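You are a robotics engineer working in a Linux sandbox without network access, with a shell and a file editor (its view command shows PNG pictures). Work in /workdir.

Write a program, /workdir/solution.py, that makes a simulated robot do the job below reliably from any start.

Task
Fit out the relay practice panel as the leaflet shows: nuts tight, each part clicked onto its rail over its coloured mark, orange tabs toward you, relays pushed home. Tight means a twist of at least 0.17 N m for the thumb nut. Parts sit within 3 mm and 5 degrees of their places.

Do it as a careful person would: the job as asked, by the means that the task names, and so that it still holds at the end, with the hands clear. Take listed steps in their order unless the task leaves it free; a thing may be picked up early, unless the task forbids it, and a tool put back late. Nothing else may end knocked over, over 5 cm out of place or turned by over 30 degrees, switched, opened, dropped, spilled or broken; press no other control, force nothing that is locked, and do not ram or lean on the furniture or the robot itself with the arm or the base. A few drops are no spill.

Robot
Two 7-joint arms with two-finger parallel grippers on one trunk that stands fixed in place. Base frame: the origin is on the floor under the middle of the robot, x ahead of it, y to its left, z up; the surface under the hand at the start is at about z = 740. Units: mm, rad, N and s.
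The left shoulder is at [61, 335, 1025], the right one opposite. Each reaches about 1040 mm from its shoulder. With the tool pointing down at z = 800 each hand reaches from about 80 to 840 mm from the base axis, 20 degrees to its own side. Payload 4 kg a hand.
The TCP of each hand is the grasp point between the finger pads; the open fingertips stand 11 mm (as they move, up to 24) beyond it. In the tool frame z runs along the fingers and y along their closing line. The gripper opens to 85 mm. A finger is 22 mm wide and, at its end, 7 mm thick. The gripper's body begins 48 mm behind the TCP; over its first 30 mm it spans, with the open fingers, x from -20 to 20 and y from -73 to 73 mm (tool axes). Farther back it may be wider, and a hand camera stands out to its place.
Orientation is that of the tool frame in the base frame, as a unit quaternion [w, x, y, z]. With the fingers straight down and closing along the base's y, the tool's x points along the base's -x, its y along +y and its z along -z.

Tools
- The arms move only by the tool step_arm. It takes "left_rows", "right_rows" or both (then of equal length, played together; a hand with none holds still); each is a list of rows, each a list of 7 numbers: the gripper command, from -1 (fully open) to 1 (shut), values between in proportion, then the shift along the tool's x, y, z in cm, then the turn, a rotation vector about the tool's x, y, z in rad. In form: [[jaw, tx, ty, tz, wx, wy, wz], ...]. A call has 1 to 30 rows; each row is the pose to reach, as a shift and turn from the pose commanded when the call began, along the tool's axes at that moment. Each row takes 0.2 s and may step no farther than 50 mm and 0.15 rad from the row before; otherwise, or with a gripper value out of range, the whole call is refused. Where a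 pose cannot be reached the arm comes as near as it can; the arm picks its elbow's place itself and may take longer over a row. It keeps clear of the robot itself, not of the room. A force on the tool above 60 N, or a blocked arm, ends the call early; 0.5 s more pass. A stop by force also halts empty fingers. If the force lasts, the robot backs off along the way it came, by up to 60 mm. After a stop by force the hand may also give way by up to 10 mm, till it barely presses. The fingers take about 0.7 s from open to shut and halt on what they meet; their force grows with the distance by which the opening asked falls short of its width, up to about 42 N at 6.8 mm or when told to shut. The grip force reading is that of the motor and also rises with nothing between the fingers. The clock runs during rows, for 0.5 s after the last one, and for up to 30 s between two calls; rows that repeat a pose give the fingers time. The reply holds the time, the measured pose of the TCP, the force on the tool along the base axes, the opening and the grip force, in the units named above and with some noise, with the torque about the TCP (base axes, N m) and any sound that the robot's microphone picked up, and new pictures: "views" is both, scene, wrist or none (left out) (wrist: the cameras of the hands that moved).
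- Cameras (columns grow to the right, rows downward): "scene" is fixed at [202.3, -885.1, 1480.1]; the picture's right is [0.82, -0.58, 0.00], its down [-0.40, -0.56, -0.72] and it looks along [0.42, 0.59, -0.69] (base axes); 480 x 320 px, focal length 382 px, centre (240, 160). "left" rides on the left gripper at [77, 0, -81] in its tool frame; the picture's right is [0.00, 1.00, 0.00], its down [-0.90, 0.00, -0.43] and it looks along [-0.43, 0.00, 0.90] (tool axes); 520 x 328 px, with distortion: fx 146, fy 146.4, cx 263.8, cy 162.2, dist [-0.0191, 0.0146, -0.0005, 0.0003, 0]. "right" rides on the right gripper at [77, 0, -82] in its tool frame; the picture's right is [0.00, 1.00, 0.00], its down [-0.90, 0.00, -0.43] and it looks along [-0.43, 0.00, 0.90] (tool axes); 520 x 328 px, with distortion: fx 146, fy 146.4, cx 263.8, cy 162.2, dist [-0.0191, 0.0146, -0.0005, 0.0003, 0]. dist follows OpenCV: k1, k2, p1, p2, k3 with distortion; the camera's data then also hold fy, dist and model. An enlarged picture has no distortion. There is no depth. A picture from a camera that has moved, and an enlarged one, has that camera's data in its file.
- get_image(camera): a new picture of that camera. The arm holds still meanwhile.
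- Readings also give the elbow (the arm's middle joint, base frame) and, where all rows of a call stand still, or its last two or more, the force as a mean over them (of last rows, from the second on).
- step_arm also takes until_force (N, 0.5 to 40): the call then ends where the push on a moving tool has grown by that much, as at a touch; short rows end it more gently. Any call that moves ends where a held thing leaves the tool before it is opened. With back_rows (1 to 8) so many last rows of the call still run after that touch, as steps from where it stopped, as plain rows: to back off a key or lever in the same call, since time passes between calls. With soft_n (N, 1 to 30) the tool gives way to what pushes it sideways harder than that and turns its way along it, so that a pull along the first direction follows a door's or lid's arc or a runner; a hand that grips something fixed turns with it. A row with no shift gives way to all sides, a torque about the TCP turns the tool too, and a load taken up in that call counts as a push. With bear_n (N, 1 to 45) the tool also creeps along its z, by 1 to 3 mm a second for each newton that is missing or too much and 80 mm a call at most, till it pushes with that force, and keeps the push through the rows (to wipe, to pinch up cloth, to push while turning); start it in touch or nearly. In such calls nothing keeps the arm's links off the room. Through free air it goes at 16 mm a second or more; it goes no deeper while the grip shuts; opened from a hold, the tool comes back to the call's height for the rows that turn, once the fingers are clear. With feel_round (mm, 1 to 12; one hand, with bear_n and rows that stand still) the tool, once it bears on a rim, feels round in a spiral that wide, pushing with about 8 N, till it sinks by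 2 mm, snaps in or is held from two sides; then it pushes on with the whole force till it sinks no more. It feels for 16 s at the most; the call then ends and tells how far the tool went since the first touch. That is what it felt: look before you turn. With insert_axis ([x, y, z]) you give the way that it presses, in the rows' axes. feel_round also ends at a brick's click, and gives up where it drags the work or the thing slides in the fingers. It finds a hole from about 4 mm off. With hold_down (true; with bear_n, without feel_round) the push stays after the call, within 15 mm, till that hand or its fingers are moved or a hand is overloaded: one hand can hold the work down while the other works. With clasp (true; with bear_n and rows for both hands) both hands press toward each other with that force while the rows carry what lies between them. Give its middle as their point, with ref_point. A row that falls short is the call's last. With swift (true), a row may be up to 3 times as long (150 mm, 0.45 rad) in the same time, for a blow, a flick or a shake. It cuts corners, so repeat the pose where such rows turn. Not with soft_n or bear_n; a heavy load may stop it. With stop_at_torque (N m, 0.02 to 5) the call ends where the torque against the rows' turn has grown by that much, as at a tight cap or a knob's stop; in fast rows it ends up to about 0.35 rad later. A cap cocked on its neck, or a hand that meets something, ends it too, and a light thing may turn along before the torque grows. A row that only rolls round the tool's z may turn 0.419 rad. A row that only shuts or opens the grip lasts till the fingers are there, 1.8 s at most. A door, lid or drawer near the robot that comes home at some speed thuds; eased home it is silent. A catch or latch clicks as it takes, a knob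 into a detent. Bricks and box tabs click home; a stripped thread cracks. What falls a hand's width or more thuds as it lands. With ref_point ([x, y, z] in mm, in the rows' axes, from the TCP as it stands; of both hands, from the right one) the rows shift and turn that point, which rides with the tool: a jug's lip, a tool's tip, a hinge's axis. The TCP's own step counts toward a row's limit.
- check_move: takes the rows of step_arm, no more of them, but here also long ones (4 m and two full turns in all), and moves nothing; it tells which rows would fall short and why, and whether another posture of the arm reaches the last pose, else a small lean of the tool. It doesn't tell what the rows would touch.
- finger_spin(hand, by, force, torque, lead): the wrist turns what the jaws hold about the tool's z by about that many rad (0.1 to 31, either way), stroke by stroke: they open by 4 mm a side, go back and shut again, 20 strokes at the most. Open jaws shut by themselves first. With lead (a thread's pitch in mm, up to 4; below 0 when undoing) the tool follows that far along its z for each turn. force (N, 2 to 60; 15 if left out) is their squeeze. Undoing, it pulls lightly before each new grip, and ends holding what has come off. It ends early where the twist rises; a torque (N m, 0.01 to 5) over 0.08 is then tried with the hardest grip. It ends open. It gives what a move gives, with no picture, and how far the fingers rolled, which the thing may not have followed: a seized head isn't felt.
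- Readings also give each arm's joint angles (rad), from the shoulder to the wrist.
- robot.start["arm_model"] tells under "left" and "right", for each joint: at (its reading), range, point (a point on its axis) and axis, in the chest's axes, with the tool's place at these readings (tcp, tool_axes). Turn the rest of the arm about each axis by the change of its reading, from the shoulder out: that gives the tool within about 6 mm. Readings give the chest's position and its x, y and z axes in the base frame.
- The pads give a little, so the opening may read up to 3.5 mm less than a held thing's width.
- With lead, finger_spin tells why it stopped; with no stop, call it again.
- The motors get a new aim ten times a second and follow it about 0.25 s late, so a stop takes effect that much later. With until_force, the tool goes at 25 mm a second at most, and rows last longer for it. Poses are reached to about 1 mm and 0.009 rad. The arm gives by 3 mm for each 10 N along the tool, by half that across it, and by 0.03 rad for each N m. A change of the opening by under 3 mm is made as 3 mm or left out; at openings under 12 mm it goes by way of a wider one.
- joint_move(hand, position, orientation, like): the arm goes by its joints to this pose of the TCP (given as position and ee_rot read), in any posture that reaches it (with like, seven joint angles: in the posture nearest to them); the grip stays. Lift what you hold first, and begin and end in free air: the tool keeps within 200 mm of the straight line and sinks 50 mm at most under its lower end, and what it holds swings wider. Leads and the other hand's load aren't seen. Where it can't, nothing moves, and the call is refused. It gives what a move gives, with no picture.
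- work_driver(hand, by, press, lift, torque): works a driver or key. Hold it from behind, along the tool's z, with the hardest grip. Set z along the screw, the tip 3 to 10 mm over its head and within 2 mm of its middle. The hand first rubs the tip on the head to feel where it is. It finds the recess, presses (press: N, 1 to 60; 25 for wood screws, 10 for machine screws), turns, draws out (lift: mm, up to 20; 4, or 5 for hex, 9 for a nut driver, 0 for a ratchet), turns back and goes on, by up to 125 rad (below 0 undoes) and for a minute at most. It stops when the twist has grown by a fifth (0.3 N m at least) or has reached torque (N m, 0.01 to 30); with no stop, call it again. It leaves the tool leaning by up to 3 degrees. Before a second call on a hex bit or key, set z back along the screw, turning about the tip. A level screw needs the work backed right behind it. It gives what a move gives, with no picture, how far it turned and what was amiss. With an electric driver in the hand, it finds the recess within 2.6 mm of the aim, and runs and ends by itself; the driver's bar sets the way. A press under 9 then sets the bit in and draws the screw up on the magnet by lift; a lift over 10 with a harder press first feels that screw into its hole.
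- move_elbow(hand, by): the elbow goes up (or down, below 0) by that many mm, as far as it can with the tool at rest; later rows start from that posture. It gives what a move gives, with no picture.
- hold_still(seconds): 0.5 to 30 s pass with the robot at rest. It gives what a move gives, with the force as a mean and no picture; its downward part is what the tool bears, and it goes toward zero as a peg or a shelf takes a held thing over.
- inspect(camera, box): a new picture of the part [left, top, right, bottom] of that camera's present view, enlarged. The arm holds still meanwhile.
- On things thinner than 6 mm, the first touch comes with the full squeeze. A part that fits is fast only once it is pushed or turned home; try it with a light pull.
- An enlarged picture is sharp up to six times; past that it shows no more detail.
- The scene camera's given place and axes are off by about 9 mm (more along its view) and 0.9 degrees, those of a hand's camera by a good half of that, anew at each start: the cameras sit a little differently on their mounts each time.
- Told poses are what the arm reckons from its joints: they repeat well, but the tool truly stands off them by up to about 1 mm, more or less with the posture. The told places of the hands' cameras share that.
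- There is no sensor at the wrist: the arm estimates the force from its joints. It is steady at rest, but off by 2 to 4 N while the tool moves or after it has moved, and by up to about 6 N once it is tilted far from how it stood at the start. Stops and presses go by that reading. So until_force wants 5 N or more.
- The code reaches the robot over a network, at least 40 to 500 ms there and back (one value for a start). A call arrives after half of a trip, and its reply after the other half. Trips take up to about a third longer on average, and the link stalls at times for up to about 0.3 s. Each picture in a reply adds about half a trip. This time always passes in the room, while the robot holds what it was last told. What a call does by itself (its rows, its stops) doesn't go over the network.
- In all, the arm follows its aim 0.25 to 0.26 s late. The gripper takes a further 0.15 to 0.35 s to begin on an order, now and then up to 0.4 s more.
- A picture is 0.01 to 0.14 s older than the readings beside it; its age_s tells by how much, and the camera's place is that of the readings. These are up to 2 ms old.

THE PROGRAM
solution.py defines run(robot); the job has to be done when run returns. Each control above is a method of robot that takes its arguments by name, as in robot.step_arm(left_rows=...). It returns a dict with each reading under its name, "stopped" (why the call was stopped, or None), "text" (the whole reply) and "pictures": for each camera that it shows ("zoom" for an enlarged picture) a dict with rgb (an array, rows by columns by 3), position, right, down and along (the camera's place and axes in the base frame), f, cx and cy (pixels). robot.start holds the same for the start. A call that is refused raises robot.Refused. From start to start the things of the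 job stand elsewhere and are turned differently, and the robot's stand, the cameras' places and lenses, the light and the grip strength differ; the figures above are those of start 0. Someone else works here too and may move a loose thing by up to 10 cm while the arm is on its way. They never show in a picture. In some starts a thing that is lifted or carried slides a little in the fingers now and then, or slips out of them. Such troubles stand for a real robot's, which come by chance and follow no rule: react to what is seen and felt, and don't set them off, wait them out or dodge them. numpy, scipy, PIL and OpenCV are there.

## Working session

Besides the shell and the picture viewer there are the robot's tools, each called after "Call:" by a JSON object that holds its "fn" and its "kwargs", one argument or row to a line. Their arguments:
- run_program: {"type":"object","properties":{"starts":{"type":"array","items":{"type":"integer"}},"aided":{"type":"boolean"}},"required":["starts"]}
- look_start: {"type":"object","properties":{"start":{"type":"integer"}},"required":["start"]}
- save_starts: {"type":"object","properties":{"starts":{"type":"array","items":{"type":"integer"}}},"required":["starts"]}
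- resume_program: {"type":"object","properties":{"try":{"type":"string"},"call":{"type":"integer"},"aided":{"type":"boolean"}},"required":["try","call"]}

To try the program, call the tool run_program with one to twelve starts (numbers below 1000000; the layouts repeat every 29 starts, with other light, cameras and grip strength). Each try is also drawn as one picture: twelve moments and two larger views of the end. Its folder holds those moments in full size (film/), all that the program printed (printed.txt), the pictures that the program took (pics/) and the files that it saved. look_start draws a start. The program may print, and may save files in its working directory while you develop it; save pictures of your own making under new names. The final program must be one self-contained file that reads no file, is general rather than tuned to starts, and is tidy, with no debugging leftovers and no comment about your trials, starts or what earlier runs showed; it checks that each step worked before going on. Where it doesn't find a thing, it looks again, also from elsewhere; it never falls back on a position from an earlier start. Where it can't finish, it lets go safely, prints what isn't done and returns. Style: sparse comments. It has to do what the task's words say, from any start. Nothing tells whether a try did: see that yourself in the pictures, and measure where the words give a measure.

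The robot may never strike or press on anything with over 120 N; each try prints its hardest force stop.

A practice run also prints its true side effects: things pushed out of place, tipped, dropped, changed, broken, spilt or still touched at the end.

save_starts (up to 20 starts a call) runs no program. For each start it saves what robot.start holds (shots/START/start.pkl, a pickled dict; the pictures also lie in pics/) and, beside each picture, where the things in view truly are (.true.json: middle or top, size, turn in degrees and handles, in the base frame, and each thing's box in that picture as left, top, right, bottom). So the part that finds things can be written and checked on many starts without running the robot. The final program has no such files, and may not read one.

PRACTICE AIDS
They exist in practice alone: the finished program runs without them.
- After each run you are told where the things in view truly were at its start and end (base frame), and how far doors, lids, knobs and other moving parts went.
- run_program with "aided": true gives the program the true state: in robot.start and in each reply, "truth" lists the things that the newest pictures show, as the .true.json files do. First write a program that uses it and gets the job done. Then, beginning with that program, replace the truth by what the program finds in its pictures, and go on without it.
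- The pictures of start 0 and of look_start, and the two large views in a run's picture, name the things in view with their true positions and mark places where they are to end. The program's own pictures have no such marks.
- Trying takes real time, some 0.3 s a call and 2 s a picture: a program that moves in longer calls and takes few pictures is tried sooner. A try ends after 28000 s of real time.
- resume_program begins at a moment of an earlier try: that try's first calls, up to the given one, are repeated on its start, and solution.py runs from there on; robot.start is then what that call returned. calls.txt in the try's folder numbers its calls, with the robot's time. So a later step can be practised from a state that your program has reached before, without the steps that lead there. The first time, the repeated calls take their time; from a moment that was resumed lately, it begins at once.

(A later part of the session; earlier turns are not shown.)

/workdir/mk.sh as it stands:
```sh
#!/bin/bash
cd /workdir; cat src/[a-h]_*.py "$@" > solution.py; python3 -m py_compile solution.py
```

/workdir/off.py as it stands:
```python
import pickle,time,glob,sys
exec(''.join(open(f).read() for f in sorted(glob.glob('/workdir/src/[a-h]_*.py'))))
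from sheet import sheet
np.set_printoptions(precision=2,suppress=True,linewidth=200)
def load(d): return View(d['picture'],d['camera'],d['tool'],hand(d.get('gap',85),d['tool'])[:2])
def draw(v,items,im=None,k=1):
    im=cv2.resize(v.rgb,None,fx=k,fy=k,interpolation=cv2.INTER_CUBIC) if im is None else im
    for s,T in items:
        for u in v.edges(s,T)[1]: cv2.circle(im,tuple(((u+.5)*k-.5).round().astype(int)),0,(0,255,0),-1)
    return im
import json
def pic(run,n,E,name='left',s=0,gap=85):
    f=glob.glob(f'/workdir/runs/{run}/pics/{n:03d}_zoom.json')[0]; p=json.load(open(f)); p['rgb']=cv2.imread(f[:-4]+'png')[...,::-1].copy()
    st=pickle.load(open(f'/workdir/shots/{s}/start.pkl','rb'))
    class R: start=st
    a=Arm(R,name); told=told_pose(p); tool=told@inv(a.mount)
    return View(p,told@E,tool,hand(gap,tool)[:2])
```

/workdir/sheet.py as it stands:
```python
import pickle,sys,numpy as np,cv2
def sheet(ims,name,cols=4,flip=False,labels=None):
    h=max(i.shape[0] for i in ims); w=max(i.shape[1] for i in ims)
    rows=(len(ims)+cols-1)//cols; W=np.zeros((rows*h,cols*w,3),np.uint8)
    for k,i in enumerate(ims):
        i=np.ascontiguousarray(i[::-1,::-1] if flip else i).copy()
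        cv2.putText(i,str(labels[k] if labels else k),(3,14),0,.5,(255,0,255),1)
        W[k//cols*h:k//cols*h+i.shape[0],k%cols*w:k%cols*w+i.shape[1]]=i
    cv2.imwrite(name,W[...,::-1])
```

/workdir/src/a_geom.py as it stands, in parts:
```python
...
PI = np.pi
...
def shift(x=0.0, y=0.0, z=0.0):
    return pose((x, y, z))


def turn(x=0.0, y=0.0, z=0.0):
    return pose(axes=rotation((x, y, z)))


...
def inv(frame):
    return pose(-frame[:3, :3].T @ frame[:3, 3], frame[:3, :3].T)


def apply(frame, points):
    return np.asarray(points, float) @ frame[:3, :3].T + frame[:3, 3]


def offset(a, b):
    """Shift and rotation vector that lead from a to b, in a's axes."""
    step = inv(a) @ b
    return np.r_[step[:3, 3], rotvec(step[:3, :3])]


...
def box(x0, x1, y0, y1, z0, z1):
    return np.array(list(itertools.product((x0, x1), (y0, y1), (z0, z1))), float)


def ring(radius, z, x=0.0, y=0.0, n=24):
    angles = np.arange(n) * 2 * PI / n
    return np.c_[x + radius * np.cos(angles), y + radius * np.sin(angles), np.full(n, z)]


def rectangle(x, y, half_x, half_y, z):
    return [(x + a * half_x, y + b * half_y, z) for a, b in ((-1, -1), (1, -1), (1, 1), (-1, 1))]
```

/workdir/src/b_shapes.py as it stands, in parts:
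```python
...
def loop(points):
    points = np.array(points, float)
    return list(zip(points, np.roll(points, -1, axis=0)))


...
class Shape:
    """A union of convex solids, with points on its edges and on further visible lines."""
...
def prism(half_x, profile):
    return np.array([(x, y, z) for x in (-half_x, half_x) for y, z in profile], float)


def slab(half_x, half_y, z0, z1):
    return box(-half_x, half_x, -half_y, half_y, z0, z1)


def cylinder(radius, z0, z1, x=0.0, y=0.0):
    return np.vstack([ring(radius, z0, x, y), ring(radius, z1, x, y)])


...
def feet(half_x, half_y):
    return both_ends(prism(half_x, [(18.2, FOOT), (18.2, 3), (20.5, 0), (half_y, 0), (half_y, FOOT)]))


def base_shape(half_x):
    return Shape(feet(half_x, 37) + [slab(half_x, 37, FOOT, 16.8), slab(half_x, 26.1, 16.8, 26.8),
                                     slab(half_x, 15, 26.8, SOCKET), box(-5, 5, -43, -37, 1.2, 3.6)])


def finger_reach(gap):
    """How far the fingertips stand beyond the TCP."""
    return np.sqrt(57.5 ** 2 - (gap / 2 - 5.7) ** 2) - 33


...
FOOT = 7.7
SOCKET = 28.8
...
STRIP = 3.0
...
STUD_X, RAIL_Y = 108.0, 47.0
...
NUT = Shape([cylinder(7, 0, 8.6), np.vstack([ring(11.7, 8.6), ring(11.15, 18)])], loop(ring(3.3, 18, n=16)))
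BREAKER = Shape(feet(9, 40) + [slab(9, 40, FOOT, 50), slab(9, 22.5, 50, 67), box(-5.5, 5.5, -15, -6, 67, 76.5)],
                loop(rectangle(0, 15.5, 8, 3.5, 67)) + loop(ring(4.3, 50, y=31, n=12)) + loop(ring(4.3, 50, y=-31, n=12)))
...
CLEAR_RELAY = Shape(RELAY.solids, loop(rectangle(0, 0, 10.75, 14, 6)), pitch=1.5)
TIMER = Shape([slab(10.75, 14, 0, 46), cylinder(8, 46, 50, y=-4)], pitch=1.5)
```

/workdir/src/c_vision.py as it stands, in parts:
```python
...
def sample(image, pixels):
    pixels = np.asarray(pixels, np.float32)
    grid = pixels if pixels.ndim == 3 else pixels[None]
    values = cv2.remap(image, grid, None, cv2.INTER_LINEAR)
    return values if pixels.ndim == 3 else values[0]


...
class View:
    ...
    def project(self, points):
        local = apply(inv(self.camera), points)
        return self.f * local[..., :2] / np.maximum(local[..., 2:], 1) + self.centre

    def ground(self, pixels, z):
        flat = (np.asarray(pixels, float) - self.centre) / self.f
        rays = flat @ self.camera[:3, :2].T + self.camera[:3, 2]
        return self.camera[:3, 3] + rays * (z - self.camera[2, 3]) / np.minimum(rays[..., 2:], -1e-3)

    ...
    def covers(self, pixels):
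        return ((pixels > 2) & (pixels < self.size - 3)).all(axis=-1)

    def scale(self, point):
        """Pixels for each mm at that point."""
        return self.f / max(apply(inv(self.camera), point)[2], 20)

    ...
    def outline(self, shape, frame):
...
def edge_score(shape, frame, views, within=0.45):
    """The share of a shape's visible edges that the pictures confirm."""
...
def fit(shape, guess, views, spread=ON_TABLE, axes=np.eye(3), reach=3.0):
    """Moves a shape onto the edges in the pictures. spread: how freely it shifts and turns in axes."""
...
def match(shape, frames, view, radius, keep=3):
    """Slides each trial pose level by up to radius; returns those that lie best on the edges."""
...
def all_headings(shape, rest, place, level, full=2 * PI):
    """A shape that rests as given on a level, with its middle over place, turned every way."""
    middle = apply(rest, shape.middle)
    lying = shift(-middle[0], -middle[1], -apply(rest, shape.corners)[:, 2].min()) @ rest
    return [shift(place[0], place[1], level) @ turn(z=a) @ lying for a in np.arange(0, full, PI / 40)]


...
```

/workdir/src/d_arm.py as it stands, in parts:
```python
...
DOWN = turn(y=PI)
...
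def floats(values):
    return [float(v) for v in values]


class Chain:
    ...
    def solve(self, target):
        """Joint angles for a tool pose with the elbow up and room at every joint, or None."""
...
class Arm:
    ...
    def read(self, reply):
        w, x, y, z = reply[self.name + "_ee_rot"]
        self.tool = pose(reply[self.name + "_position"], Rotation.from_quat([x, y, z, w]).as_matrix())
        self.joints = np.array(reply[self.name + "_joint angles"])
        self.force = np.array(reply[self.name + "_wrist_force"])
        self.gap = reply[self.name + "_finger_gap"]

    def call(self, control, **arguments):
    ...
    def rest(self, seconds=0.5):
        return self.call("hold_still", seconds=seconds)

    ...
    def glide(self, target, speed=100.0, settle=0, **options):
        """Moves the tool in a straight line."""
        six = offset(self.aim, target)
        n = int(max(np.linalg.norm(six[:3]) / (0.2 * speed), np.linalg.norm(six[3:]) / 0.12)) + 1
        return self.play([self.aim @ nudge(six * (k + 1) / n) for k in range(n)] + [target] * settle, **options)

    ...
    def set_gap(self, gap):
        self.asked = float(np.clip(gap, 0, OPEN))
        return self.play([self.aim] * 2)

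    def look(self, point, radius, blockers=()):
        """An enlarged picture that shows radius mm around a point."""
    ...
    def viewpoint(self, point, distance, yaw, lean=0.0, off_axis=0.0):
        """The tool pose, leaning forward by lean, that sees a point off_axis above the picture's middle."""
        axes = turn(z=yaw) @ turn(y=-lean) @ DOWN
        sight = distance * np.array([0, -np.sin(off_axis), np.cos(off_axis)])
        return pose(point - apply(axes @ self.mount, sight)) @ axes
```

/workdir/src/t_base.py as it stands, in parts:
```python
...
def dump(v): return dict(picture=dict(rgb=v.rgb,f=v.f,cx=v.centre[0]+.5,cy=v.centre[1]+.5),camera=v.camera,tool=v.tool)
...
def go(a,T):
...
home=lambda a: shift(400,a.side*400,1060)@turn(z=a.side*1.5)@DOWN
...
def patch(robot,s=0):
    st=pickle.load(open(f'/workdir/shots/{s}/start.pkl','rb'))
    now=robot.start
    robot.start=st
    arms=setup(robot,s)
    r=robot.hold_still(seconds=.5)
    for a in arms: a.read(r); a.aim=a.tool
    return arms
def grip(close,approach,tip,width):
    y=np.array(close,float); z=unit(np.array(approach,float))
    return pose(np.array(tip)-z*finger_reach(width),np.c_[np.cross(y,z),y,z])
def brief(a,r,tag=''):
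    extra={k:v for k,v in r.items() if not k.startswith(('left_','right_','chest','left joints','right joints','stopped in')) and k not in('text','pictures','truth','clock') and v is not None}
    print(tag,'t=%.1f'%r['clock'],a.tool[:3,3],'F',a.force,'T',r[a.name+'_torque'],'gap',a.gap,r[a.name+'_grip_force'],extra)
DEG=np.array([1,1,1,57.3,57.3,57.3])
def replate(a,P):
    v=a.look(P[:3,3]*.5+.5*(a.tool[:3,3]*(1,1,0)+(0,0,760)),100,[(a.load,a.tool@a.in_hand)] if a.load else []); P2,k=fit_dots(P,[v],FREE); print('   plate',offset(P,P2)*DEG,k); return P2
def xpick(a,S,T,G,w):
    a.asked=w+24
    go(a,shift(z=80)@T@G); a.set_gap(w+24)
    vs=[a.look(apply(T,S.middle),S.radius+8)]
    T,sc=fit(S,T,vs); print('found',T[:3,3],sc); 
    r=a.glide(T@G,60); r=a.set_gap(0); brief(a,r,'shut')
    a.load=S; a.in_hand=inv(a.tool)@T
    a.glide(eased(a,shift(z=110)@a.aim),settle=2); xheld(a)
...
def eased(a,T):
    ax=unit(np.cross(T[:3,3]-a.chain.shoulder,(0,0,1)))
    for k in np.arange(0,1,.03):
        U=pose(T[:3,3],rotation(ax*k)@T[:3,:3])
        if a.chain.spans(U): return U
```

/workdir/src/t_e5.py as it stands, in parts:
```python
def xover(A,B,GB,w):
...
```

```bash
cd /workdir && sed -n '1,38p' runs/016_start0/printed.txt | cut -c1-110 | grep -v '^over\|^ik'
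```

```text
   go 7 396.2 [ 0.03 -0.02  0.11  0.   -0.11 -0.02  0.04] [2.08 0.01]
found [ 732.52 -358.92  750.75] 0.7565939210217623
shut t=402.6 [ 733.8 -354.5  770.3] F [-0.5 -0.7 -1.3] T [0.11, -0.14, -0.12] gap 28.1 41.4 {}
held [-0.5   0.42  0.32 -0.34 -1.07  0.11] 0.71 0.44
   go 12 408.6 [-0.28  0.19 -0.5  -0.01  0.62 -0.19 -0.54] [1.16 0.  ]
   go 27 414.9 [ 0.14 -0.03  0.2   0.   -0.1   0.06  0.08] [0.72 0.  ]
in t=421.0 [469.4  13.2 940.8] F [2.2 0.3 0.4] T [0.21, 0.3, -0.43] gap 48.0 0.1 {}
[ 0.08 -0.11  0.48 -0.    0.    0.  ]
shut t=422.6 [469.5  13.4 941.1] F [2.3 0.7 0.6] T [-0.03, 0.21, -0.53] gap 28.1 42.0 {}
giver t=422.6 [469.9 -28.2 929. ] F [ 0.6 -1.8 -1.9] T [0.49, 0.23, 0.24] gap 28.1 41.6 {}
   go 27 431.9 [-0.47  0.73 -1.43 -0.02  0.74  0.43 -0.91] [0.3  0.01]
held [ 0.76  0.04 -2.14 -0.06  2.14  0.15] 0.59 0.47
   go 40 444.1 [-0.02  0.01 -0.13  0.    0.11  0.01 -0.03] [0.41 0.  ]
   plate [ 0.27  0.62  0.11 -0.01 -0.02 -0.01] 359
held [-0.24 -0.07 -0.17 -0.05  1.38 -0.13] 0.70 0.51
touch 4.6 t=451.6 [ 600.8 -106.6  840.4] F [-0.3 -0.7  0.1] T [0.24, -0.02, -0.23] gap 28.1 42.0 {'stopped': "
   z 3.1 4.6 [-0.4 -0.5  2.1] []
   z 1.6 4.6 [-1.   0.   4.7] []
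   z 0.1 4.6 [-1.3  0.4  5.9] []
   z -1.4 4.5 [-1.9  0.9  8.3] []
   z -2.9 4.2 [-2.3  1.8  9.6] []
   z -4.4 4.1 [-1.5  1.2 10.3] []
   z -5.9 3.7 [-2.6  2.7 12.4] []
   z -7.4 3.5 [-1.5  2.  13.3] []
   z -8.9 3.2 [-1.6  2.1 14.6] []
   z -10.4 3.0 [-2.   2.4 15.9] []
   z -11.9 2.7 [-2.2  2.6 17.1] []
   z -13.4 2.4 [-2.8  3.2 19.4] []
   z -14.9 2.2 [-3.1  3.4 20.7] []
   z -16.4 -0.2 [-3.1  3.2 18.8] ['heard: snap']
   z -17.9 -0.2 [-3.5  4.6 20.6] []
   z -19.4 -0.2 [-4.6  4.3 23. ] []
held [-0.29 -0.04  0.01 -0.    1.33 -0.18] 0.71 0.53
pull t=478.0 [ 600.8 -105.9  835.4] F [ 2.6 -1.6 -2.2] T [0.03, 0.03, -0.18] gap 28.1 41.2 {}
```

View /workdir/runs/016_start0/sheet.png

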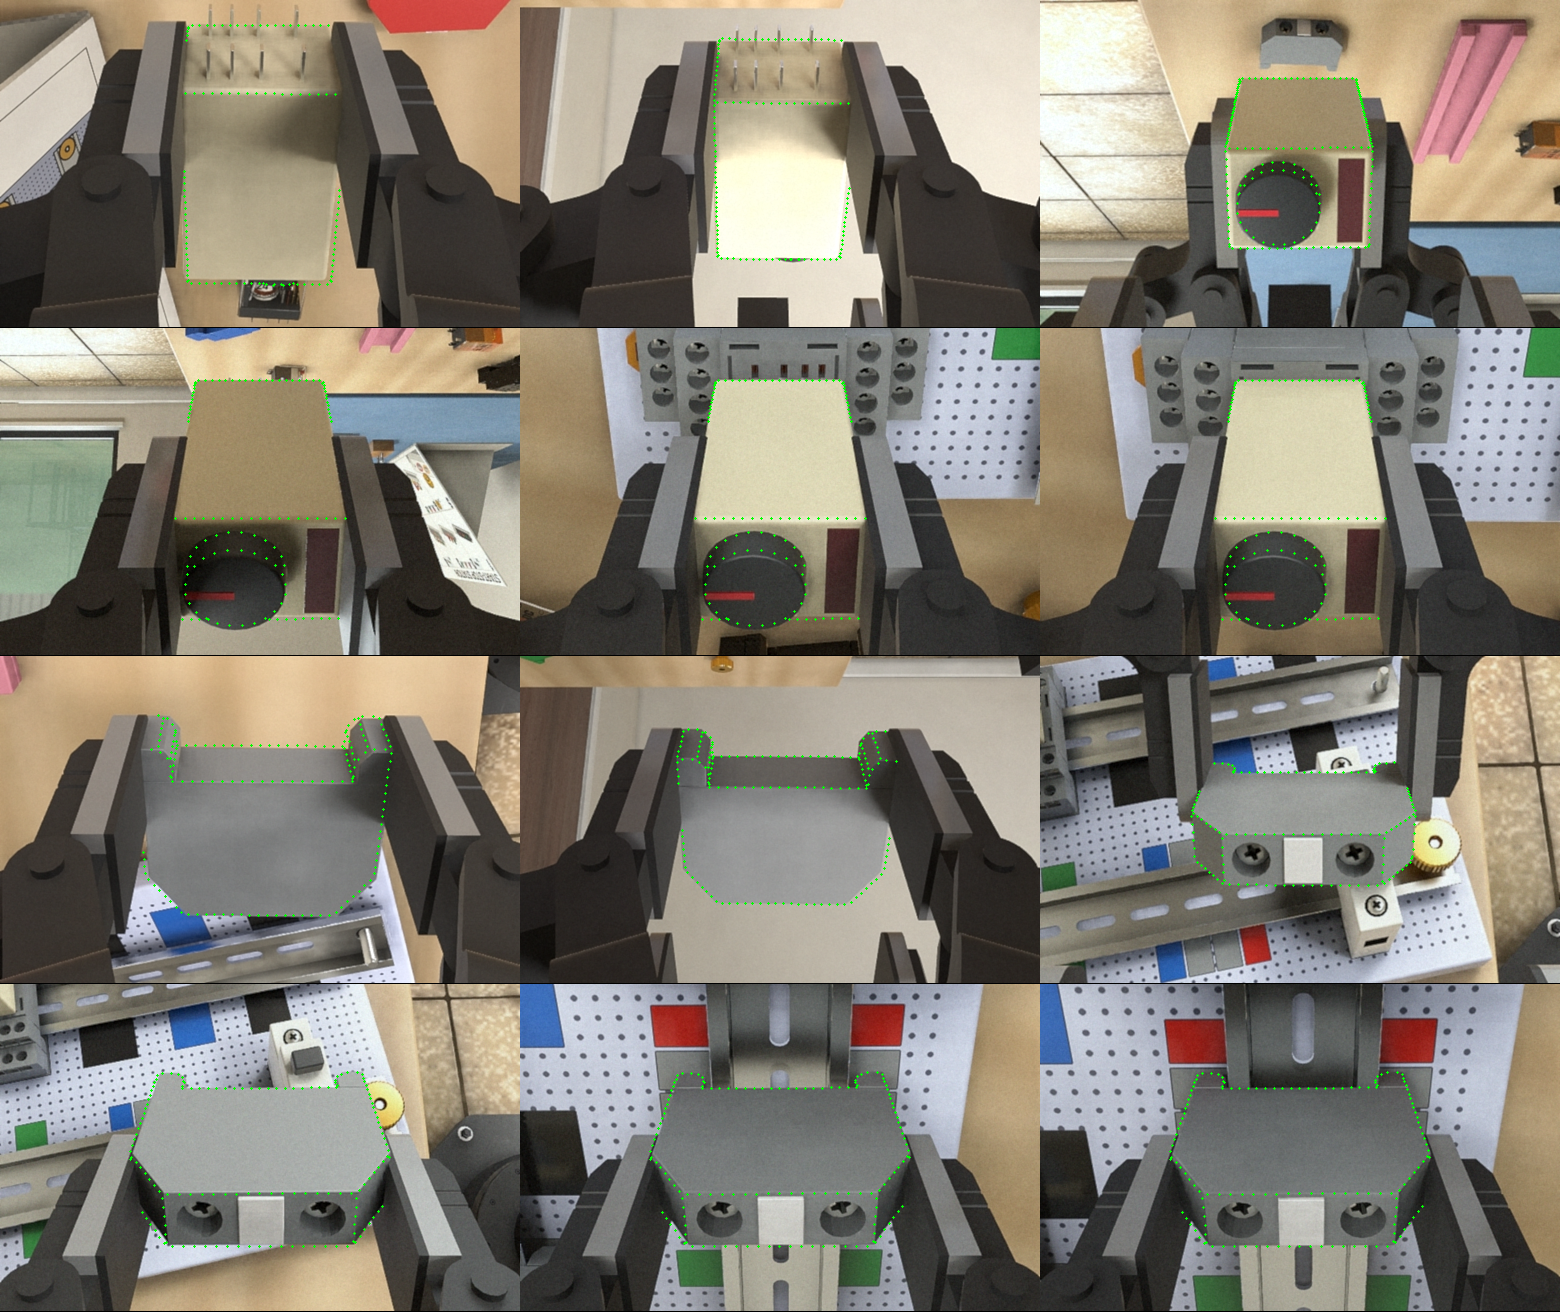

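```bash
cd /workdir && tail -1 runs/016_start0/calls.txt; cat > src/t_e6.py <<'EOF'
import builtins,io
def run(robot):
    global print
    log=open('log.txt','w'); print=lambda *a: builtins.print(*a,file=log,flush=True)
    L,R=patch(robot)
    parts=pickle.load(open('/workdir/runs/parts0.pkl','rb'))
    seat=STRIP+7.5-FOOT
    P=L.plate; L.asked=45
    G=grip((0,1,0),(0,0,-1),(0,0,8.5),24)
    goal=shift(-STUD_X,RAIL_Y,4)@turn(z=2.5)
    go(L,shift(z=40)@P@goal@G); L.rest(); P=replate(L,P)
    print('free',[L.glide(L.aim@turn(z=0.03),settle=2)['left_torque'][2] for k in range(10)])
    print('rest',[L.rest()['left_torque'][2] for k in range(5)])
    L.glide(P@goal@G,40); r=L.set_gap(0); brief(L,r)
    print('nut',[(L.glide(L.aim@turn(z=0.02),settle=2)['left_torque'][2],round(offset(L.tool,L.aim)[5],3)) for k in range(14)])
    for tq in (.3,.5,1.0):
        r=L.call('finger_spin',hand='left',by=6,lead=1.0,torque=tq); brief(L,r,'spin'); print([l for l in r['text'].split('\n') if not l.startswith(('left','right','chest','clock'))]); P=replate(L,P)
    L.aim=L.tool; L.set_gap(45); L.glide(shift(z=90)@L.aim)
    for d in (700,715,725,735,745):
        T=shift(61+d*.8,335-d*.6,830)@turn(z=1)@DOWN
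        print(d,L.chain.solve(T) is not None,robot.check_move(left_rows=[floats([-1,*offset(L.aim,T)/(10,10,10,1,1,1)])])['text'][:150])
    go(L,home(L)); out=[]
    for a,p,rad in ((R,(746,-584,754),45),(R,(743,-59,751),45),(R,(755,-169,751),30),(R,(560,-400,750),90),(L,(598,132,750),70)):
        for yaw,lean in ((a.side*1.5,0),(0,.3),(a.side*1.2,.4)):
            T=a.viewpoint(p,200,yaw,lean,.44 if lean==0 else 0)
            if a.chain.solve(T) is not None: go(a,T); a.rest(); out.append(dump(a.look(p,rad)))
        if rad>60: go(a,home(a))
    pickle.dump(out,open('close.pkl','wb'))
    T=parts['r1'][0]@shift(z=46)@turn(x=PI); u=np.sign(T[2,0])
    G=[g for g in (grip((0,f,0),(-u,0,0),(-u*4,0,4),28) for f in (1,-1)) if R.chain.solve(T@g) is not None]; G.sort(key=lambda g:g[2,0])
    xpick(R,TIMER,T,G[0],28)
    xover(R,L,grip((0,1,0),(0,0,-1),(0,0,20),28),28)
    for flip,d in ((PI,(0,0)),(0,(0,0)),(0,(1,0)),(0,(2,0)),(0,(3,0)),(0,(0,1)),(0,(0,2)),(0,(0,3))):
        goal=shift(68+d[0],-RAIL_Y+d[1],seat+SOCKET)@turn(z=flip)
        T=P@goal@inv(L.in_hand)
        if d==(0,0): go(L,eased(L,shift(z=50)@T))
        L.glide(shift(z=12)@T,settle=2); P=replate(L,P); T=P@goal@inv(L.in_hand)
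        L.glide(shift(z=9)@T,settle=2); r=L.glide(shift(z=-3)@T,8,until_force=6); print(flip,d,offset(P@goal,L.tool@L.in_hand)*DEG)
        r=L.glide(shift(z=-7)@L.aim,8,settle=2); print('    ',offset(P@goal,L.tool@L.in_hand)*DEG,L.force,r.get('heard'))
        L.glide(shift(z=30)@T,30)
EOF
python3 - <<'EOF'
s=open('/workdir/src/t_e5.py').read(); open('/workdir/src/t_base.py','a').write(s[:s.index('def run')])
EOF
./mk.sh src/t_base.py src/t_e6.py
```

```text
222 566.1 s step_arm
```

Call:
{"fn": "resume_program", "kwargs": {
  "try": "013_start0",
  "call": 125
}}

```text
start 0: the program ran to its end; ended at 657 s after 155 calls; force stops 0; side effects: kit timer is still touched; picture: runs/017_start0/film.png
truly, at the start (base frame, mm): perforated plate middle [524.0, -74.0, 760.0], turned 12.0 degrees; mounting rail middle [597.0, 98.0, 760.0], turned -2.0 degrees; mounting rail middle [600.0, 167.0, 760.0], turned -2.0 degrees; thumb nut middle [516.0, 390.0, 749.0], turned 127.0 degrees; thumb nut middle [548.0, 307.0, 749.0], turned 28.0 degrees; thumb nut middle [699.0, 19.0, 749.0], turned -180.0 degrees; thumb nut middle [479.0, 271.0, 749.0], turned 16.0 degrees; wide black relay base middle [746.0, -584.0, 754.0], turned -25.0 degrees; narrow black relay base middle [743.0, -59.0, 751.0], turned -164.0 degrees; grey relay base middle [493.0, -503.0, 754.0], turned 59.0 degrees; blue relay base middle [443.0, -403.0, 751.0], turned 127.0 degrees; circuit breaker middle [664.0, 266.0, 778.0], turned -80.0 degrees; earth bar middle [691.0, 349.0, 748.0], turned -58.0 degrees; grey terminal block middle [471.0, -297.0, 746.0], turned 85.0 degrees; blue terminal block middle [823.0, -378.0, 746.0], turned -180.0 degrees; red terminal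 block middle [673.0, -307.0, 746.0], turned 82.0 degrees
truly, at the end (base frame, mm): perforated plate middle [528.0, -73.0, 760.0], turned 11.0 degrees; mounting rail middle [537.0, -119.0, 767.0], turned 11.0 degrees; mounting rail middle [519.0, -26.0, 767.0], turned 11.0 degrees; thumb nut middle [516.0, 390.0, 749.0], turned 127.0 degrees; thumb nut middle [548.0, 307.0, 749.0], turned 28.0 degrees; thumb nut middle [699.0, 19.0, 749.0], turned -180.0 degrees; thumb nut middle [413.0, -48.0, 773.0], turned 14.0 degrees; wide black relay base middle [746.0, -584.0, 754.0], turned -25.0 degrees; narrow black relay base middle [743.0, -59.0, 751.0], turned -164.0 degrees; grey relay base middle [604.0, -109.0, 777.0], turned 11.0 degrees; blue relay base middle [443.0, -403.0, 751.0], turned 127.0 degrees; circuit breaker middle [450.0, -40.0, 801.0], turned 11.0 degrees; earth bar middle [691.0, 349.0, 748.0], turned -58.0 degrees; grey terminal block middle [471.0, -297.0, 746.0], turned 85.0 degrees; blue terminal block middle [823.0, -378.0, 746.0], turned -180.0 degrees; red terminal block middle [673.0, -307.0, 746.0], turned 82.0 degrees
```

```bash
cd /workdir && grep -v '   go \|^over\|^ik\|^held\|^shut\|^giver' runs/017_start0/log.txt | sed 's/np.float64//g' | cut -c1-330
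```

```text
   plate [ 0.22  0.45 -0.14 -0.    0.05 -0.01] 322
free [-0.27, -0.28, -0.22, -0.05, 0.02, -0.03, -0.02, -0.01, -0.04, -0.09]
rest [-0.09, -0.08, -0.1, -0.08, -0.08]
 t=426.6 [416.  -45.2 815. ] F [-2.5 12.7 32.1] T [0.5, -0.93, 0.1] gap 20.4 32.7 {}
nut [(0.26, (0.02)), (0.32, (0.026)), (0.41, (0.026)), (0.42, (0.027)), (0.12, (0.02)), (0.19, (0.026)), (0.18, (0.027)), (0.19, (0.024)), (0.18, (0.026)), (0.24, (0.024)), (0.19, (0.028)), (0.19, (0.031)), (0.27, (0.03)), (0.26, (0.026))]
spin t=448.3 [407.6 -41.1 808.8] F [0.3 0.7 0.3] T [-0.03, 0.04, -0.22] gap 0.0 34.0 {'stopped': 'the jaws are shut, and hold nothing', 'fingers rolled': 0.0, 'strokes': 0}
['fingers rolled: 0.0', 'strokes: 0', 'stopped: the jaws are shut, and hold nothing']
   plate [0. 0. 0. 0. 0. 0.] 0
spin t=451.1 [407.6 -41.2 808.9] F [0.4 0.7 0.3] T [-0.04, 0.08, -0.21] gap 0.0 33.6 {'stopped': 'the jaws are shut, and hold nothing', 'fingers rolled': 0.0, 'strokes': 0}
['fingers rolled: 0.0', 'strokes: 0', 'stopped: the jaws are shut, and hold nothing']
   plate [0. 0. 0. 0. 0. 0.] 0
spin t=453.8 [407.6 -41.2 808.9] F [0.4 0.7 0.3] T [-0.04, 0.06, -0.22] gap 0.0 33.4 {'stopped': 'the jaws are shut, and hold nothing', 'fingers rolled': 0.0, 'strokes': 0}
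['fingers rolled: 0.0', 'strokes: 0', 'stopped: the jaws are shut, and hold nothing']
   plate [0. 0. 0. 0. 0. 0.] 0
700 True left hand would fall short: row 1 (row 1: the arm would meet the other arm; short by 101.0 mm and 0.628 rad; no clear posture reaches the last pose fr
715 False left hand would fall short: row 1 (row 1: the arm would meet the other arm; short by 118.0 mm and 0.698 rad; no clear posture reaches the last pose fr
725 False left hand would fall short: row 1 (row 1: the arm would meet the other arm; short by 128.0 mm and 0.733 rad; no clear posture reaches the last pose fr
735 False left hand would fall short: row 1 (row 1: the arm would meet the other arm; short by 138.0 mm and 0.768 rad; no clear posture reaches the last pose fr
745 False left hand would fall short: row 1 (row 1: the arm would meet the other arm; short by 149.0 mm and 0.785 rad; no clear posture reaches the last pose fr
found [ 732.33 -359.15  750.75] 0.7007701601068341
in t=556.9 [468.7  13.9 943.8] F [2.7 0.6 2.8] T [0.22, 0.38, -0.43] gap 48.5 0.1 {}
[ 0.45 -0.27 -0.15 -0.    0.   -0.  ]
   plate [-1.88 -0.   -2.08  1.41  0.54 -0.27] 80
3.141592653589793 (0, 0) [-0.33 -0.45 10.31 -0.1   0.12  0.22]
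     [-0.31 -0.28 10.31  0.12  0.1   0.22] [-2.   2.1  9.7] None
   plate [-0.29 -0.19  2.21 -1.39 -0.59 -0.46] 360
0 (0, 0) [-0.65  0.11  6.35 -0.11  0.31 -0.25]
     [-0.49  0.08  6.35 -0.02  0.07 -0.25] [-2.4  1.4  8.9] None
   plate [-0.07 -0.03  0.12 -0.01 -0.   -0.01] 361
0 (1, 0) [ 0.35 -0.03  6.02  0.2  -0.18  0.21]
     [ 0.32 -0.12  5.92  0.19 -0.29  0.21] [-3.4  2.8  9.2] None
   plate [-0.01 -0.07 -0.29 -0.03 -0.01  0.02] 361
0 (2, 0) [-0.23  0.74  6.37 -0.08  0.21 -0.26]
     [-0.19  0.55  6.27 -0.1  -0.02 -0.26] [-2.2  0.4  9.8] None
   plate [-0.3  -0.1   0.41  0.01  0.   -0.  ] 362
0 (3, 0) [ 0.23  0.44  5.88  0.08 -0.38  0.19]
     [ 0.39  0.23  5.88 -0.05 -0.49  0.19] [-2.3  2.6  8.8] None
   plate [ 0.3   0.27 -0.26 -0.01 -0.   -0.  ] 358
0 (0, 1) [-0.03 -1.27  6.12 -0.21  0.11  0.19]
     [ 0.04 -1.28  6.13 -0.11 -0.02  0.31] [-3.8  2.7  9.8] None
   plate [ 0.07 -0.39 -0.03  0.01  0.01  0.01] 359
0 (0, 2) [-0.24  0.7   6.17 -0.12 -0.03 -0.15]
     [-0.19  0.49  6.17 -0.13 -0.14 -0.15] [-2.4  1.9 10.7] None
   plate [-0.3   0.17  0.24 -0.   -0.   -0.02] 362
0 (0, 3) [ 0.11 -0.4   5.93  0.14  0.3  -0.13]
     [ 0.07 -0.57  5.82  0.02  0.19 -0.13] [-3.9  2.5  9.4] None
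```

```bash
cd /workdir && cat >> off.py <<'EOF'
def ortho(v,T,o,a,b,ha,hb,k=6,grid=5):
    A=np.arange(-ha*k,ha*k+1)/k; B=np.arange(hb*k,-hb*k-1,-1)/k
    im=sample(v.rgb,v.project(apply(T,np.array(o,float)+A[None,:,None]*np.array(a)+B[:,None,None]*np.array(b)))).copy()
    for i in np.nonzero(A%grid==0)[0]:
        for j in np.nonzero(B%grid==0)[0]: cv2.circle(im,(int(i),int(j)),1,(255,0,255) if A[i]==0 or B[j]==0 else (0,255,0),-1)
    return im
EOF
cat > g13.py <<'EOF'
exec(open('off.py').read())
vs=[load(d) for d in pickle.load(open('runs/017_start0/close.pkl','rb'))]
sheet([cv2.resize(v.rgb,None,fx=.7,fy=.7,interpolation=cv2.INTER_AREA) for v in vs],'v/a.png',4)
T,ds=pickle.load(open('runs/parts0.pkl','rb'))['wb']; v=load(ds[0])
sheet([ortho(v,T,(0,0,28.8),(0,1,0),(1,0,0),20,20,10),ortho(v,T,(0,20,26.8),(0,1,0),(1,0,0),20,20,10),ortho(v,T,(0,30,16.8),(0,1,0),(1,0,0),20,20,10)],'v/b.png',3)
EOF
python3 g13.py
```

```text
(no output)
```

View /workdir/v/a.png

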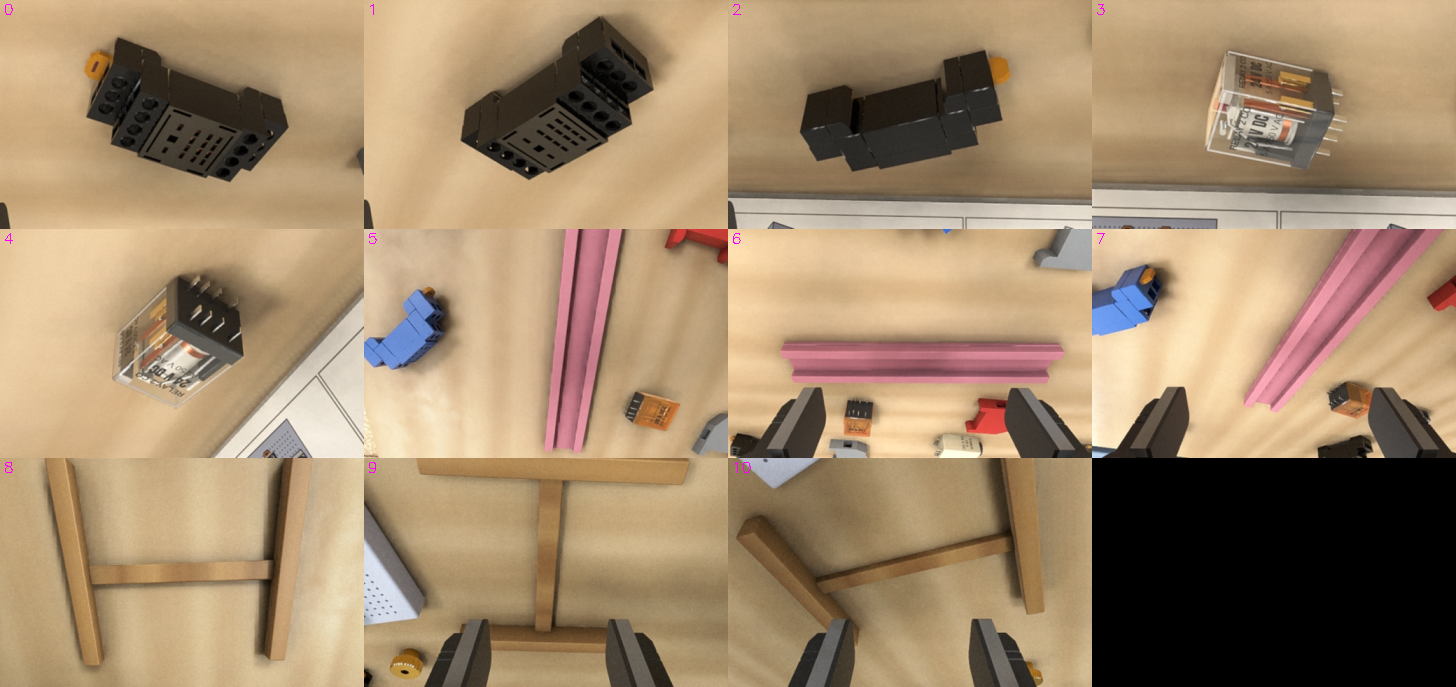

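View /workdir/v/b.png

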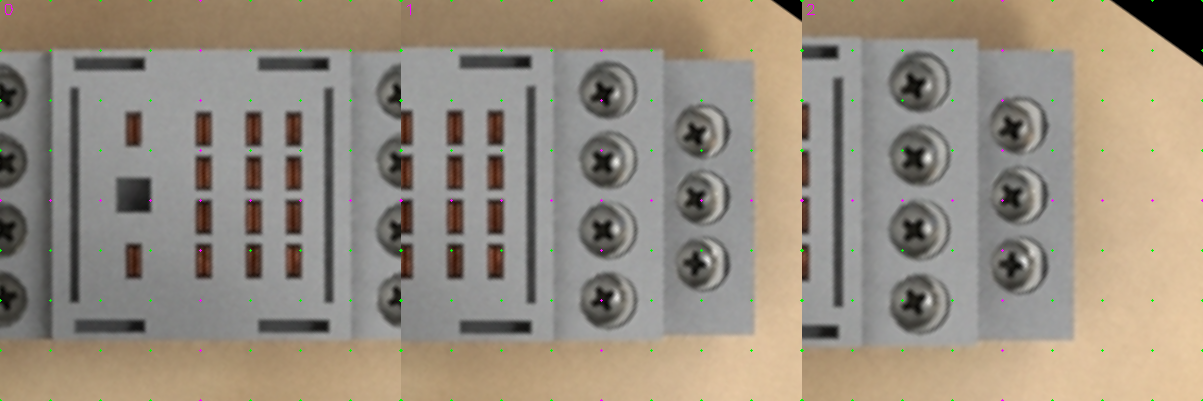

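```bash
cd /workdir && cat > g14.py <<'EOF'
exec(open('off.py').read())
cl=[load(d) for d in pickle.load(open('runs/017_start0/close.pkl','rb'))]
PT={k:(T,[load(d) for d in ds]) for k,(T,ds) in pickle.load(open('runs/parts0.pkl','rb')).items()}
def tune(name,make,p,T,vs,steps=(1,.4,.2)):
    p=np.array(p,float)
    def ev(p,T):
        S=make(*p); T=shift(z=740-apply(T,S.corners)[:,2].min())@T; T,_=fit(S,T,vs,(20,20,.1,1e-4,1e-4,.5),reach=1.5); return edge_score(S,T,vs,.25)+edge_score(S,T,vs,.8),T
    best,T=ev(p,T); b0=best
    for st in steps:
        for i in range(len(p)):
            for s in (1,-1):
                while True:
                    q=p.copy(); q[i]+=s*st; sc,T2=ev(q,T)
                    if sc<=best+.001: break
                    best,p,T=sc,q,T2
    print(name,p,'%.2f -> %.2f'%(b0/2,best/2),T[:3,3],flush=True); return make(*p),T
SIDE=[turn(y=PI/2),turn(y=-PI/2)]
def find(S,rests,P,vs): return max([fit(S,T,vs) for r in rests for T in match(S,all_headings(S,r,P,740),vs[0],40)],key=lambda r:r[1])[0]
ims=[]
def do(name,make,p,T,vs,**k):
    S,T=tune(name,make,p,T,vs,**k); ims.append(draw(vs[-1],[(S,T)]))
do('timer',lambda a,b,h,r,k,y:Shape([slab(a,b,0,h),cylinder(r,h,h+k,y=y)],pitch=1.5),(10.75,14,46,8,4,-4),PT['r1'][0]@shift(z=46)@turn(x=PI),PT['r1'][1])
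do('amber',lambda a,b,h:Shape([slab(a,b,0,h)],pitch=1.5),(10.75,14,36),*PT['r2'])
mk=lambda a,b,h,k:Shape([slab(a,b,0,h)],loop(rectangle(0,0,a,b,k)),pitch=1.5)
do('clear',mk,(10.75,14,36,6),*PT['r3'])
do('clear2',mk,(10.75,14,36,6),find(CLEAR_RELAY,SIDE,(755,-169),cl[3:5]),cl[3:5])
do('block',lambda a,b,h1,c,h2,f:Shape(feet(a,b)+[prism(a,[(s*y,z) for s in (-1,1) for y,z in ((b,f),(b,h1),(c,h2))])]),(6,25,34,17,45.8,7.7),*PT['block'])
mk=lambda a,l1,h1,l2,h2,l3,h3,t,z0,z1,tw:Shape(feet(a,l1)+[slab(a,l1,FOOT,h1),slab(a,l2,h1,h2),slab(a,l3,h2,h3),box(-tw,tw,-t,-l1,z0,z1)])
do('nb',mk,(11.5,37,16.8,26.1,26.8,15,28.8,43,1.2,3.6,5),*PT['nb'],steps=(.4,.2))
do('wb',mk,(14.75,37,16.8,26.1,26.8,15,28.8,43,1.2,3.6,5),*PT['wb'],steps=(.4,.2))
do('earth',lambda a,l,h,b,m,k:Shape(feet(a,l)+[slab(a,l,FOOT,h),slab(b,m,h,k)]),(8,28,25.7,4.5,26,36),PT['e'][0],PT['e'][1][:2])
do('breaker',lambda a,l,h,m,k,t,y0,y1,z,ly,lx,lh,r,sy:Shape(feet(a,l)+[slab(a,l,FOOT,h),slab(a,m,h,k),box(-t,t,y0,y1,k,z)],loop(rectangle(0,ly,lx,lh,k))+loop(ring(r,h,y=sy,n=12))+loop(ring(r,h,y=-sy,n=12))),(8.75,40,50,22.5,67.7,5.5,-15,-7,76.5,15.5,7.5,3.5,4.1,31),*PT['b'],steps=(.6,.3))
mk=lambda l,w,h:Shape([slab(l,w,0,h)],pitch=4)
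S=mk(112,17.5,12); do('channel',mk,(112,17.5,12),find(S,[np.eye(4)],(575,-400),[cl[6],cl[5],cl[7]]),cl[5:8],steps=(3,1,.5))
mk=lambda x,t,l,h,w,k:Shape([box(x-t,x+t,-l,l,0,h),box(-x-t,-x+t,-l,l,0,h),slab(x-t,w,0,k)],pitch=4)
do('rest',mk,(62,6,62,16,6,6),shift(598.5,132.5,740)@turn(z=-.04),cl[8:11],steps=(4,2,1,.5))
sheet(ims[-3:],'v/a.png',3)
EOF
time python3 g14.py
```

```text
timer [10.75 13.8  45.6   8.2   5.   -4.  ] 0.70 -> 0.77 [ 732.1  -358.72  750.68]
amber [10.75 13.4  35.6 ] 0.56 -> 0.62 [ 650.92 -449.61  750.87]
clear [10.55 13.4  35.    5.8 ] 0.49 -> 0.64 [ 483.37 -604.94  750.67]
clear2 [10.15 13.2  35.8   6.  ] 0.48 -> 0.68 [ 758.82 -153.88  750.3 ]
block [ 6.  25.  33.8 17.  46.   7.7] 0.73 -> 0.74 [ 469.45 -320.03  746.02]
nb [10.9 36.8 17.  25.9 27.  15.  29.  43.2  1.2  3.6  5. ] 0.62 -> 0.72 [ 432.09 -393.61  751.33]
wb [14.55 37.   16.8  26.1  26.8  15.   28.8  42.6   1.4   3.6   5.  ] 0.61 -> 0.67 [ 491.25 -501.85  740.11]
earth [ 8.  27.8 25.7  4.7 25.6 35.6] 0.63 -> 0.66 [681.08 364.41 747.99]
breaker [  8.75  40.    49.4   22.2   68.     5.8  -15.6   -8.2   76.5   14.9    7.5    3.2    4.4   31.  ] 0.64 -> 0.70 [663.94 265.87 740.18]
channel [116.  20.  11.] 0.41 -> 0.68 [ 587.5  -388.94  740.09]
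rest [70.   6.  61.5 15.5  5.5  5.5] 0.27 -> 0.64 [597.83 132.28 740.14]
real	0m22.081s
user	0m22.140s
sys	0m0.132s
```

View /workdir/v/a.png

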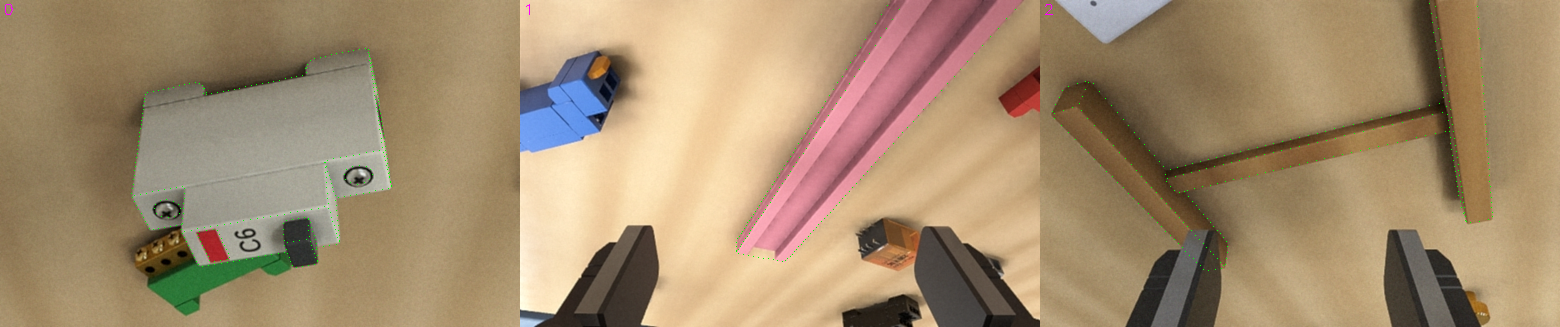

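```bash
cd /workdir && python3 - <<'EOF'
p='src/b_shapes.py'; s=open(p).read()
i=s.index('def base_shape'); j=s.index('def finger_reach')
s=s[:i]+'''def screws(radius, z, xs, y):
    return [line for x in xs for end in (-y, y) for line in loop(ring(radius, z, x, end, n=8))]


def base_shape(half_x, lines=()):
    grooves = [((-10, y, SOCKET), (10, y, SOCKET)) for y in (-13.1, 13.1)]
    return Shape(feet(half_x, 36.9) + [slab(half_x, 36.9, FOOT, 16.8), slab(half_x, 26, 16.8, 26.8),
                                       slab(half_x, 15, 26.8, SOCKET), box(-5, 5, -43, -36.9, 1.2, 3.6)],
                 grooves + list(lines))


'''+s[j:]
i=s.index('BREAKER = ')
s=s[:i]+'''BREAKER = Shape(feet(8.75, 40) + [slab(8.75, 40, FOOT, 49.6), slab(8.75, 22.3, 49.6, 67.8),
                                  box(-5.8, 5.8, -15.6, -8.2, 67.8, 76.5)],
                loop(rectangle(0, 15, 7.5, 3.2, 67.8)) + screws(4.5, 49.6, [0], 31))
EARTH_BAR = Shape(feet(8, 27.9) + [slab(8, 27.9, FOOT, 25.7), slab(4.6, 25.7, 25.7, 35.7)])
BLOCK = Shape(feet(6, 25) + [prism(6, [(s * y, z) for s in (-1, 1) for y, z in ((25, FOOT), (25, 33.8), (17, 45.9))])])
NARROW_BASE = base_shape(11.25)
WIDE_BASE = base_shape(14.6, screws(2.9, 26.8, (-10.5, -3.5, 3.5, 10.5), 20.5) + screws(2.9, 16.8, (-7, 0, 7), 31.5))
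AMBER_RELAY = Shape([slab(10.55, 13.4, 0, 35.5)], pitch=1.5)
CLEAR_RELAY = Shape(AMBER_RELAY.solids, loop(rectangle(0, 0, 10.55, 13.4, 5.9)), pitch=1.5)
TIMER = Shape([slab(10.65, 13.75, 0, 45.6), cylinder(8.2, 45.6, 50.6, y=-4)], loop(rectangle(0, 10, 9, 2.5, 45.6)), 1.5)
CHANNEL = Shape([slab(116, 20, 0, 11)], pitch=5)
RAIL_REST = Shape([box(64, 76, -62, 62, 0, 16), box(-76, -64, -62, 62, 0, 16), slab(64, 6, 0, 6)], pitch=5)
'''
open(p,'w').write(s)
EOF
cat >> off.py <<'EOF'
def survey(s):
    cal=pickle.load(open(f'runs/cal{s}.pkl','rb')); D=pickle.load(open(f'runs/008_start{s}/data.pkl','rb')); vs=[]
    for n,d in D['survey']:
        v=load(d); v.camera=v.camera@cal[n]; v.arm=n; vs.append(v)
    return vs,cal['left_plate'],D['truth']
EOF
cat > g15.py <<'EOF'
exec(open('off.py').read())
def tint(rgb):
    l=np.log(np.asarray(rgb,np.float32)+8); return np.stack([l[...,0]-l[...,1],l[...,2]-l[...,1],l[...,1]],-1)
G=np.dstack(np.broadcast_arrays(np.arange(960,160,-2.)[:,None],np.arange(800,-800,-2.)[None],746.))
ims=[]
for s in (0,1,9,13,20,26):
    vs,P,tr=survey(s); ref={}
    for n in ('left','right'):
        t=np.vstack([tint(v.rgb[::6,::6]).reshape(-1,3) for v in vs[1::3] if v.arm==n]); ref[n]=np.median(t,0)
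    print(s,ref)
    seen=np.zeros(G.shape[:2]); odd=np.zeros(G.shape[:2]); col=np.zeros(G.shape)
    for v in vs:
        t=tint(cv2.GaussianBlur(v.rgb,(0,0),1.2)); d=np.linalg.norm((t-ref[v.arm])[...,:2]*(1.3,1),axis=2)
        g=np.hypot(*[cv2.Sobel(t[...,2],cv2.CV_32F,1-k,k,scale=1/8) for k in (0,1)])*v.scale(v.ground(v.size/2,740))
        m=((d>.17)|(g>.07)).astype(np.uint8); m=cv2.morphologyEx(m,cv2.MORPH_CLOSE,np.ones((5,5)))
        hid=cv2.dilate(sum(v.outline(*b) for b in v.blockers),np.ones((25,25)))
        px=v.project(G); ok=v.covers(px)&(sample(hid,px)==0)
        seen+=ok; odd+=ok*sample(m,px); col+=ok[...,None]*sample(v.rgb,px)
    im=(col/np.maximum(seen,1)[...,None]).astype(np.uint8); o=np.repeat((odd/np.maximum(seen,1)*255).astype(np.uint8)[...,None],3,2); o[seen==0]=(0,0,90)
    ims+=[cv2.resize(i,None,fx=.6,fy=.6,interpolation=cv2.INTER_AREA) for i in (im,o)]
sheet(ims,'v/a.png',4)
EOF
python3 g15.py
```

```text
0 {'left': array([ 0.12, -0.25,  5.05], dtype=float32), 'right': array([ 0.13, -0.2 ,  5.31], dtype=float32)}
1 {'left': array([ 0.19, -0.28,  5.  ], dtype=float32), 'right': array([ 0.16, -0.22,  5.14], dtype=float32)}
9 {'left': array([ 0.15, -0.2 ,  4.92], dtype=float32), 'right': array([ 0.16, -0.19,  5.05], dtype=float32)}
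13 {'left': array([ 0.33, -0.33,  4.91], dtype=float32), 'right': array([ 0.16, -0.18,  5.04], dtype=float32)}
20 {'left': array([ 0.13, -0.16,  5.08], dtype=float32), 'right': array([ 0.04, -0.08,  5.2 ], dtype=float32)}
26 {'left': array([ 0.15, -0.21,  5.06], dtype=float32), 'right': array([ 0.14, -0.19,  4.98], dtype=float32)}
```

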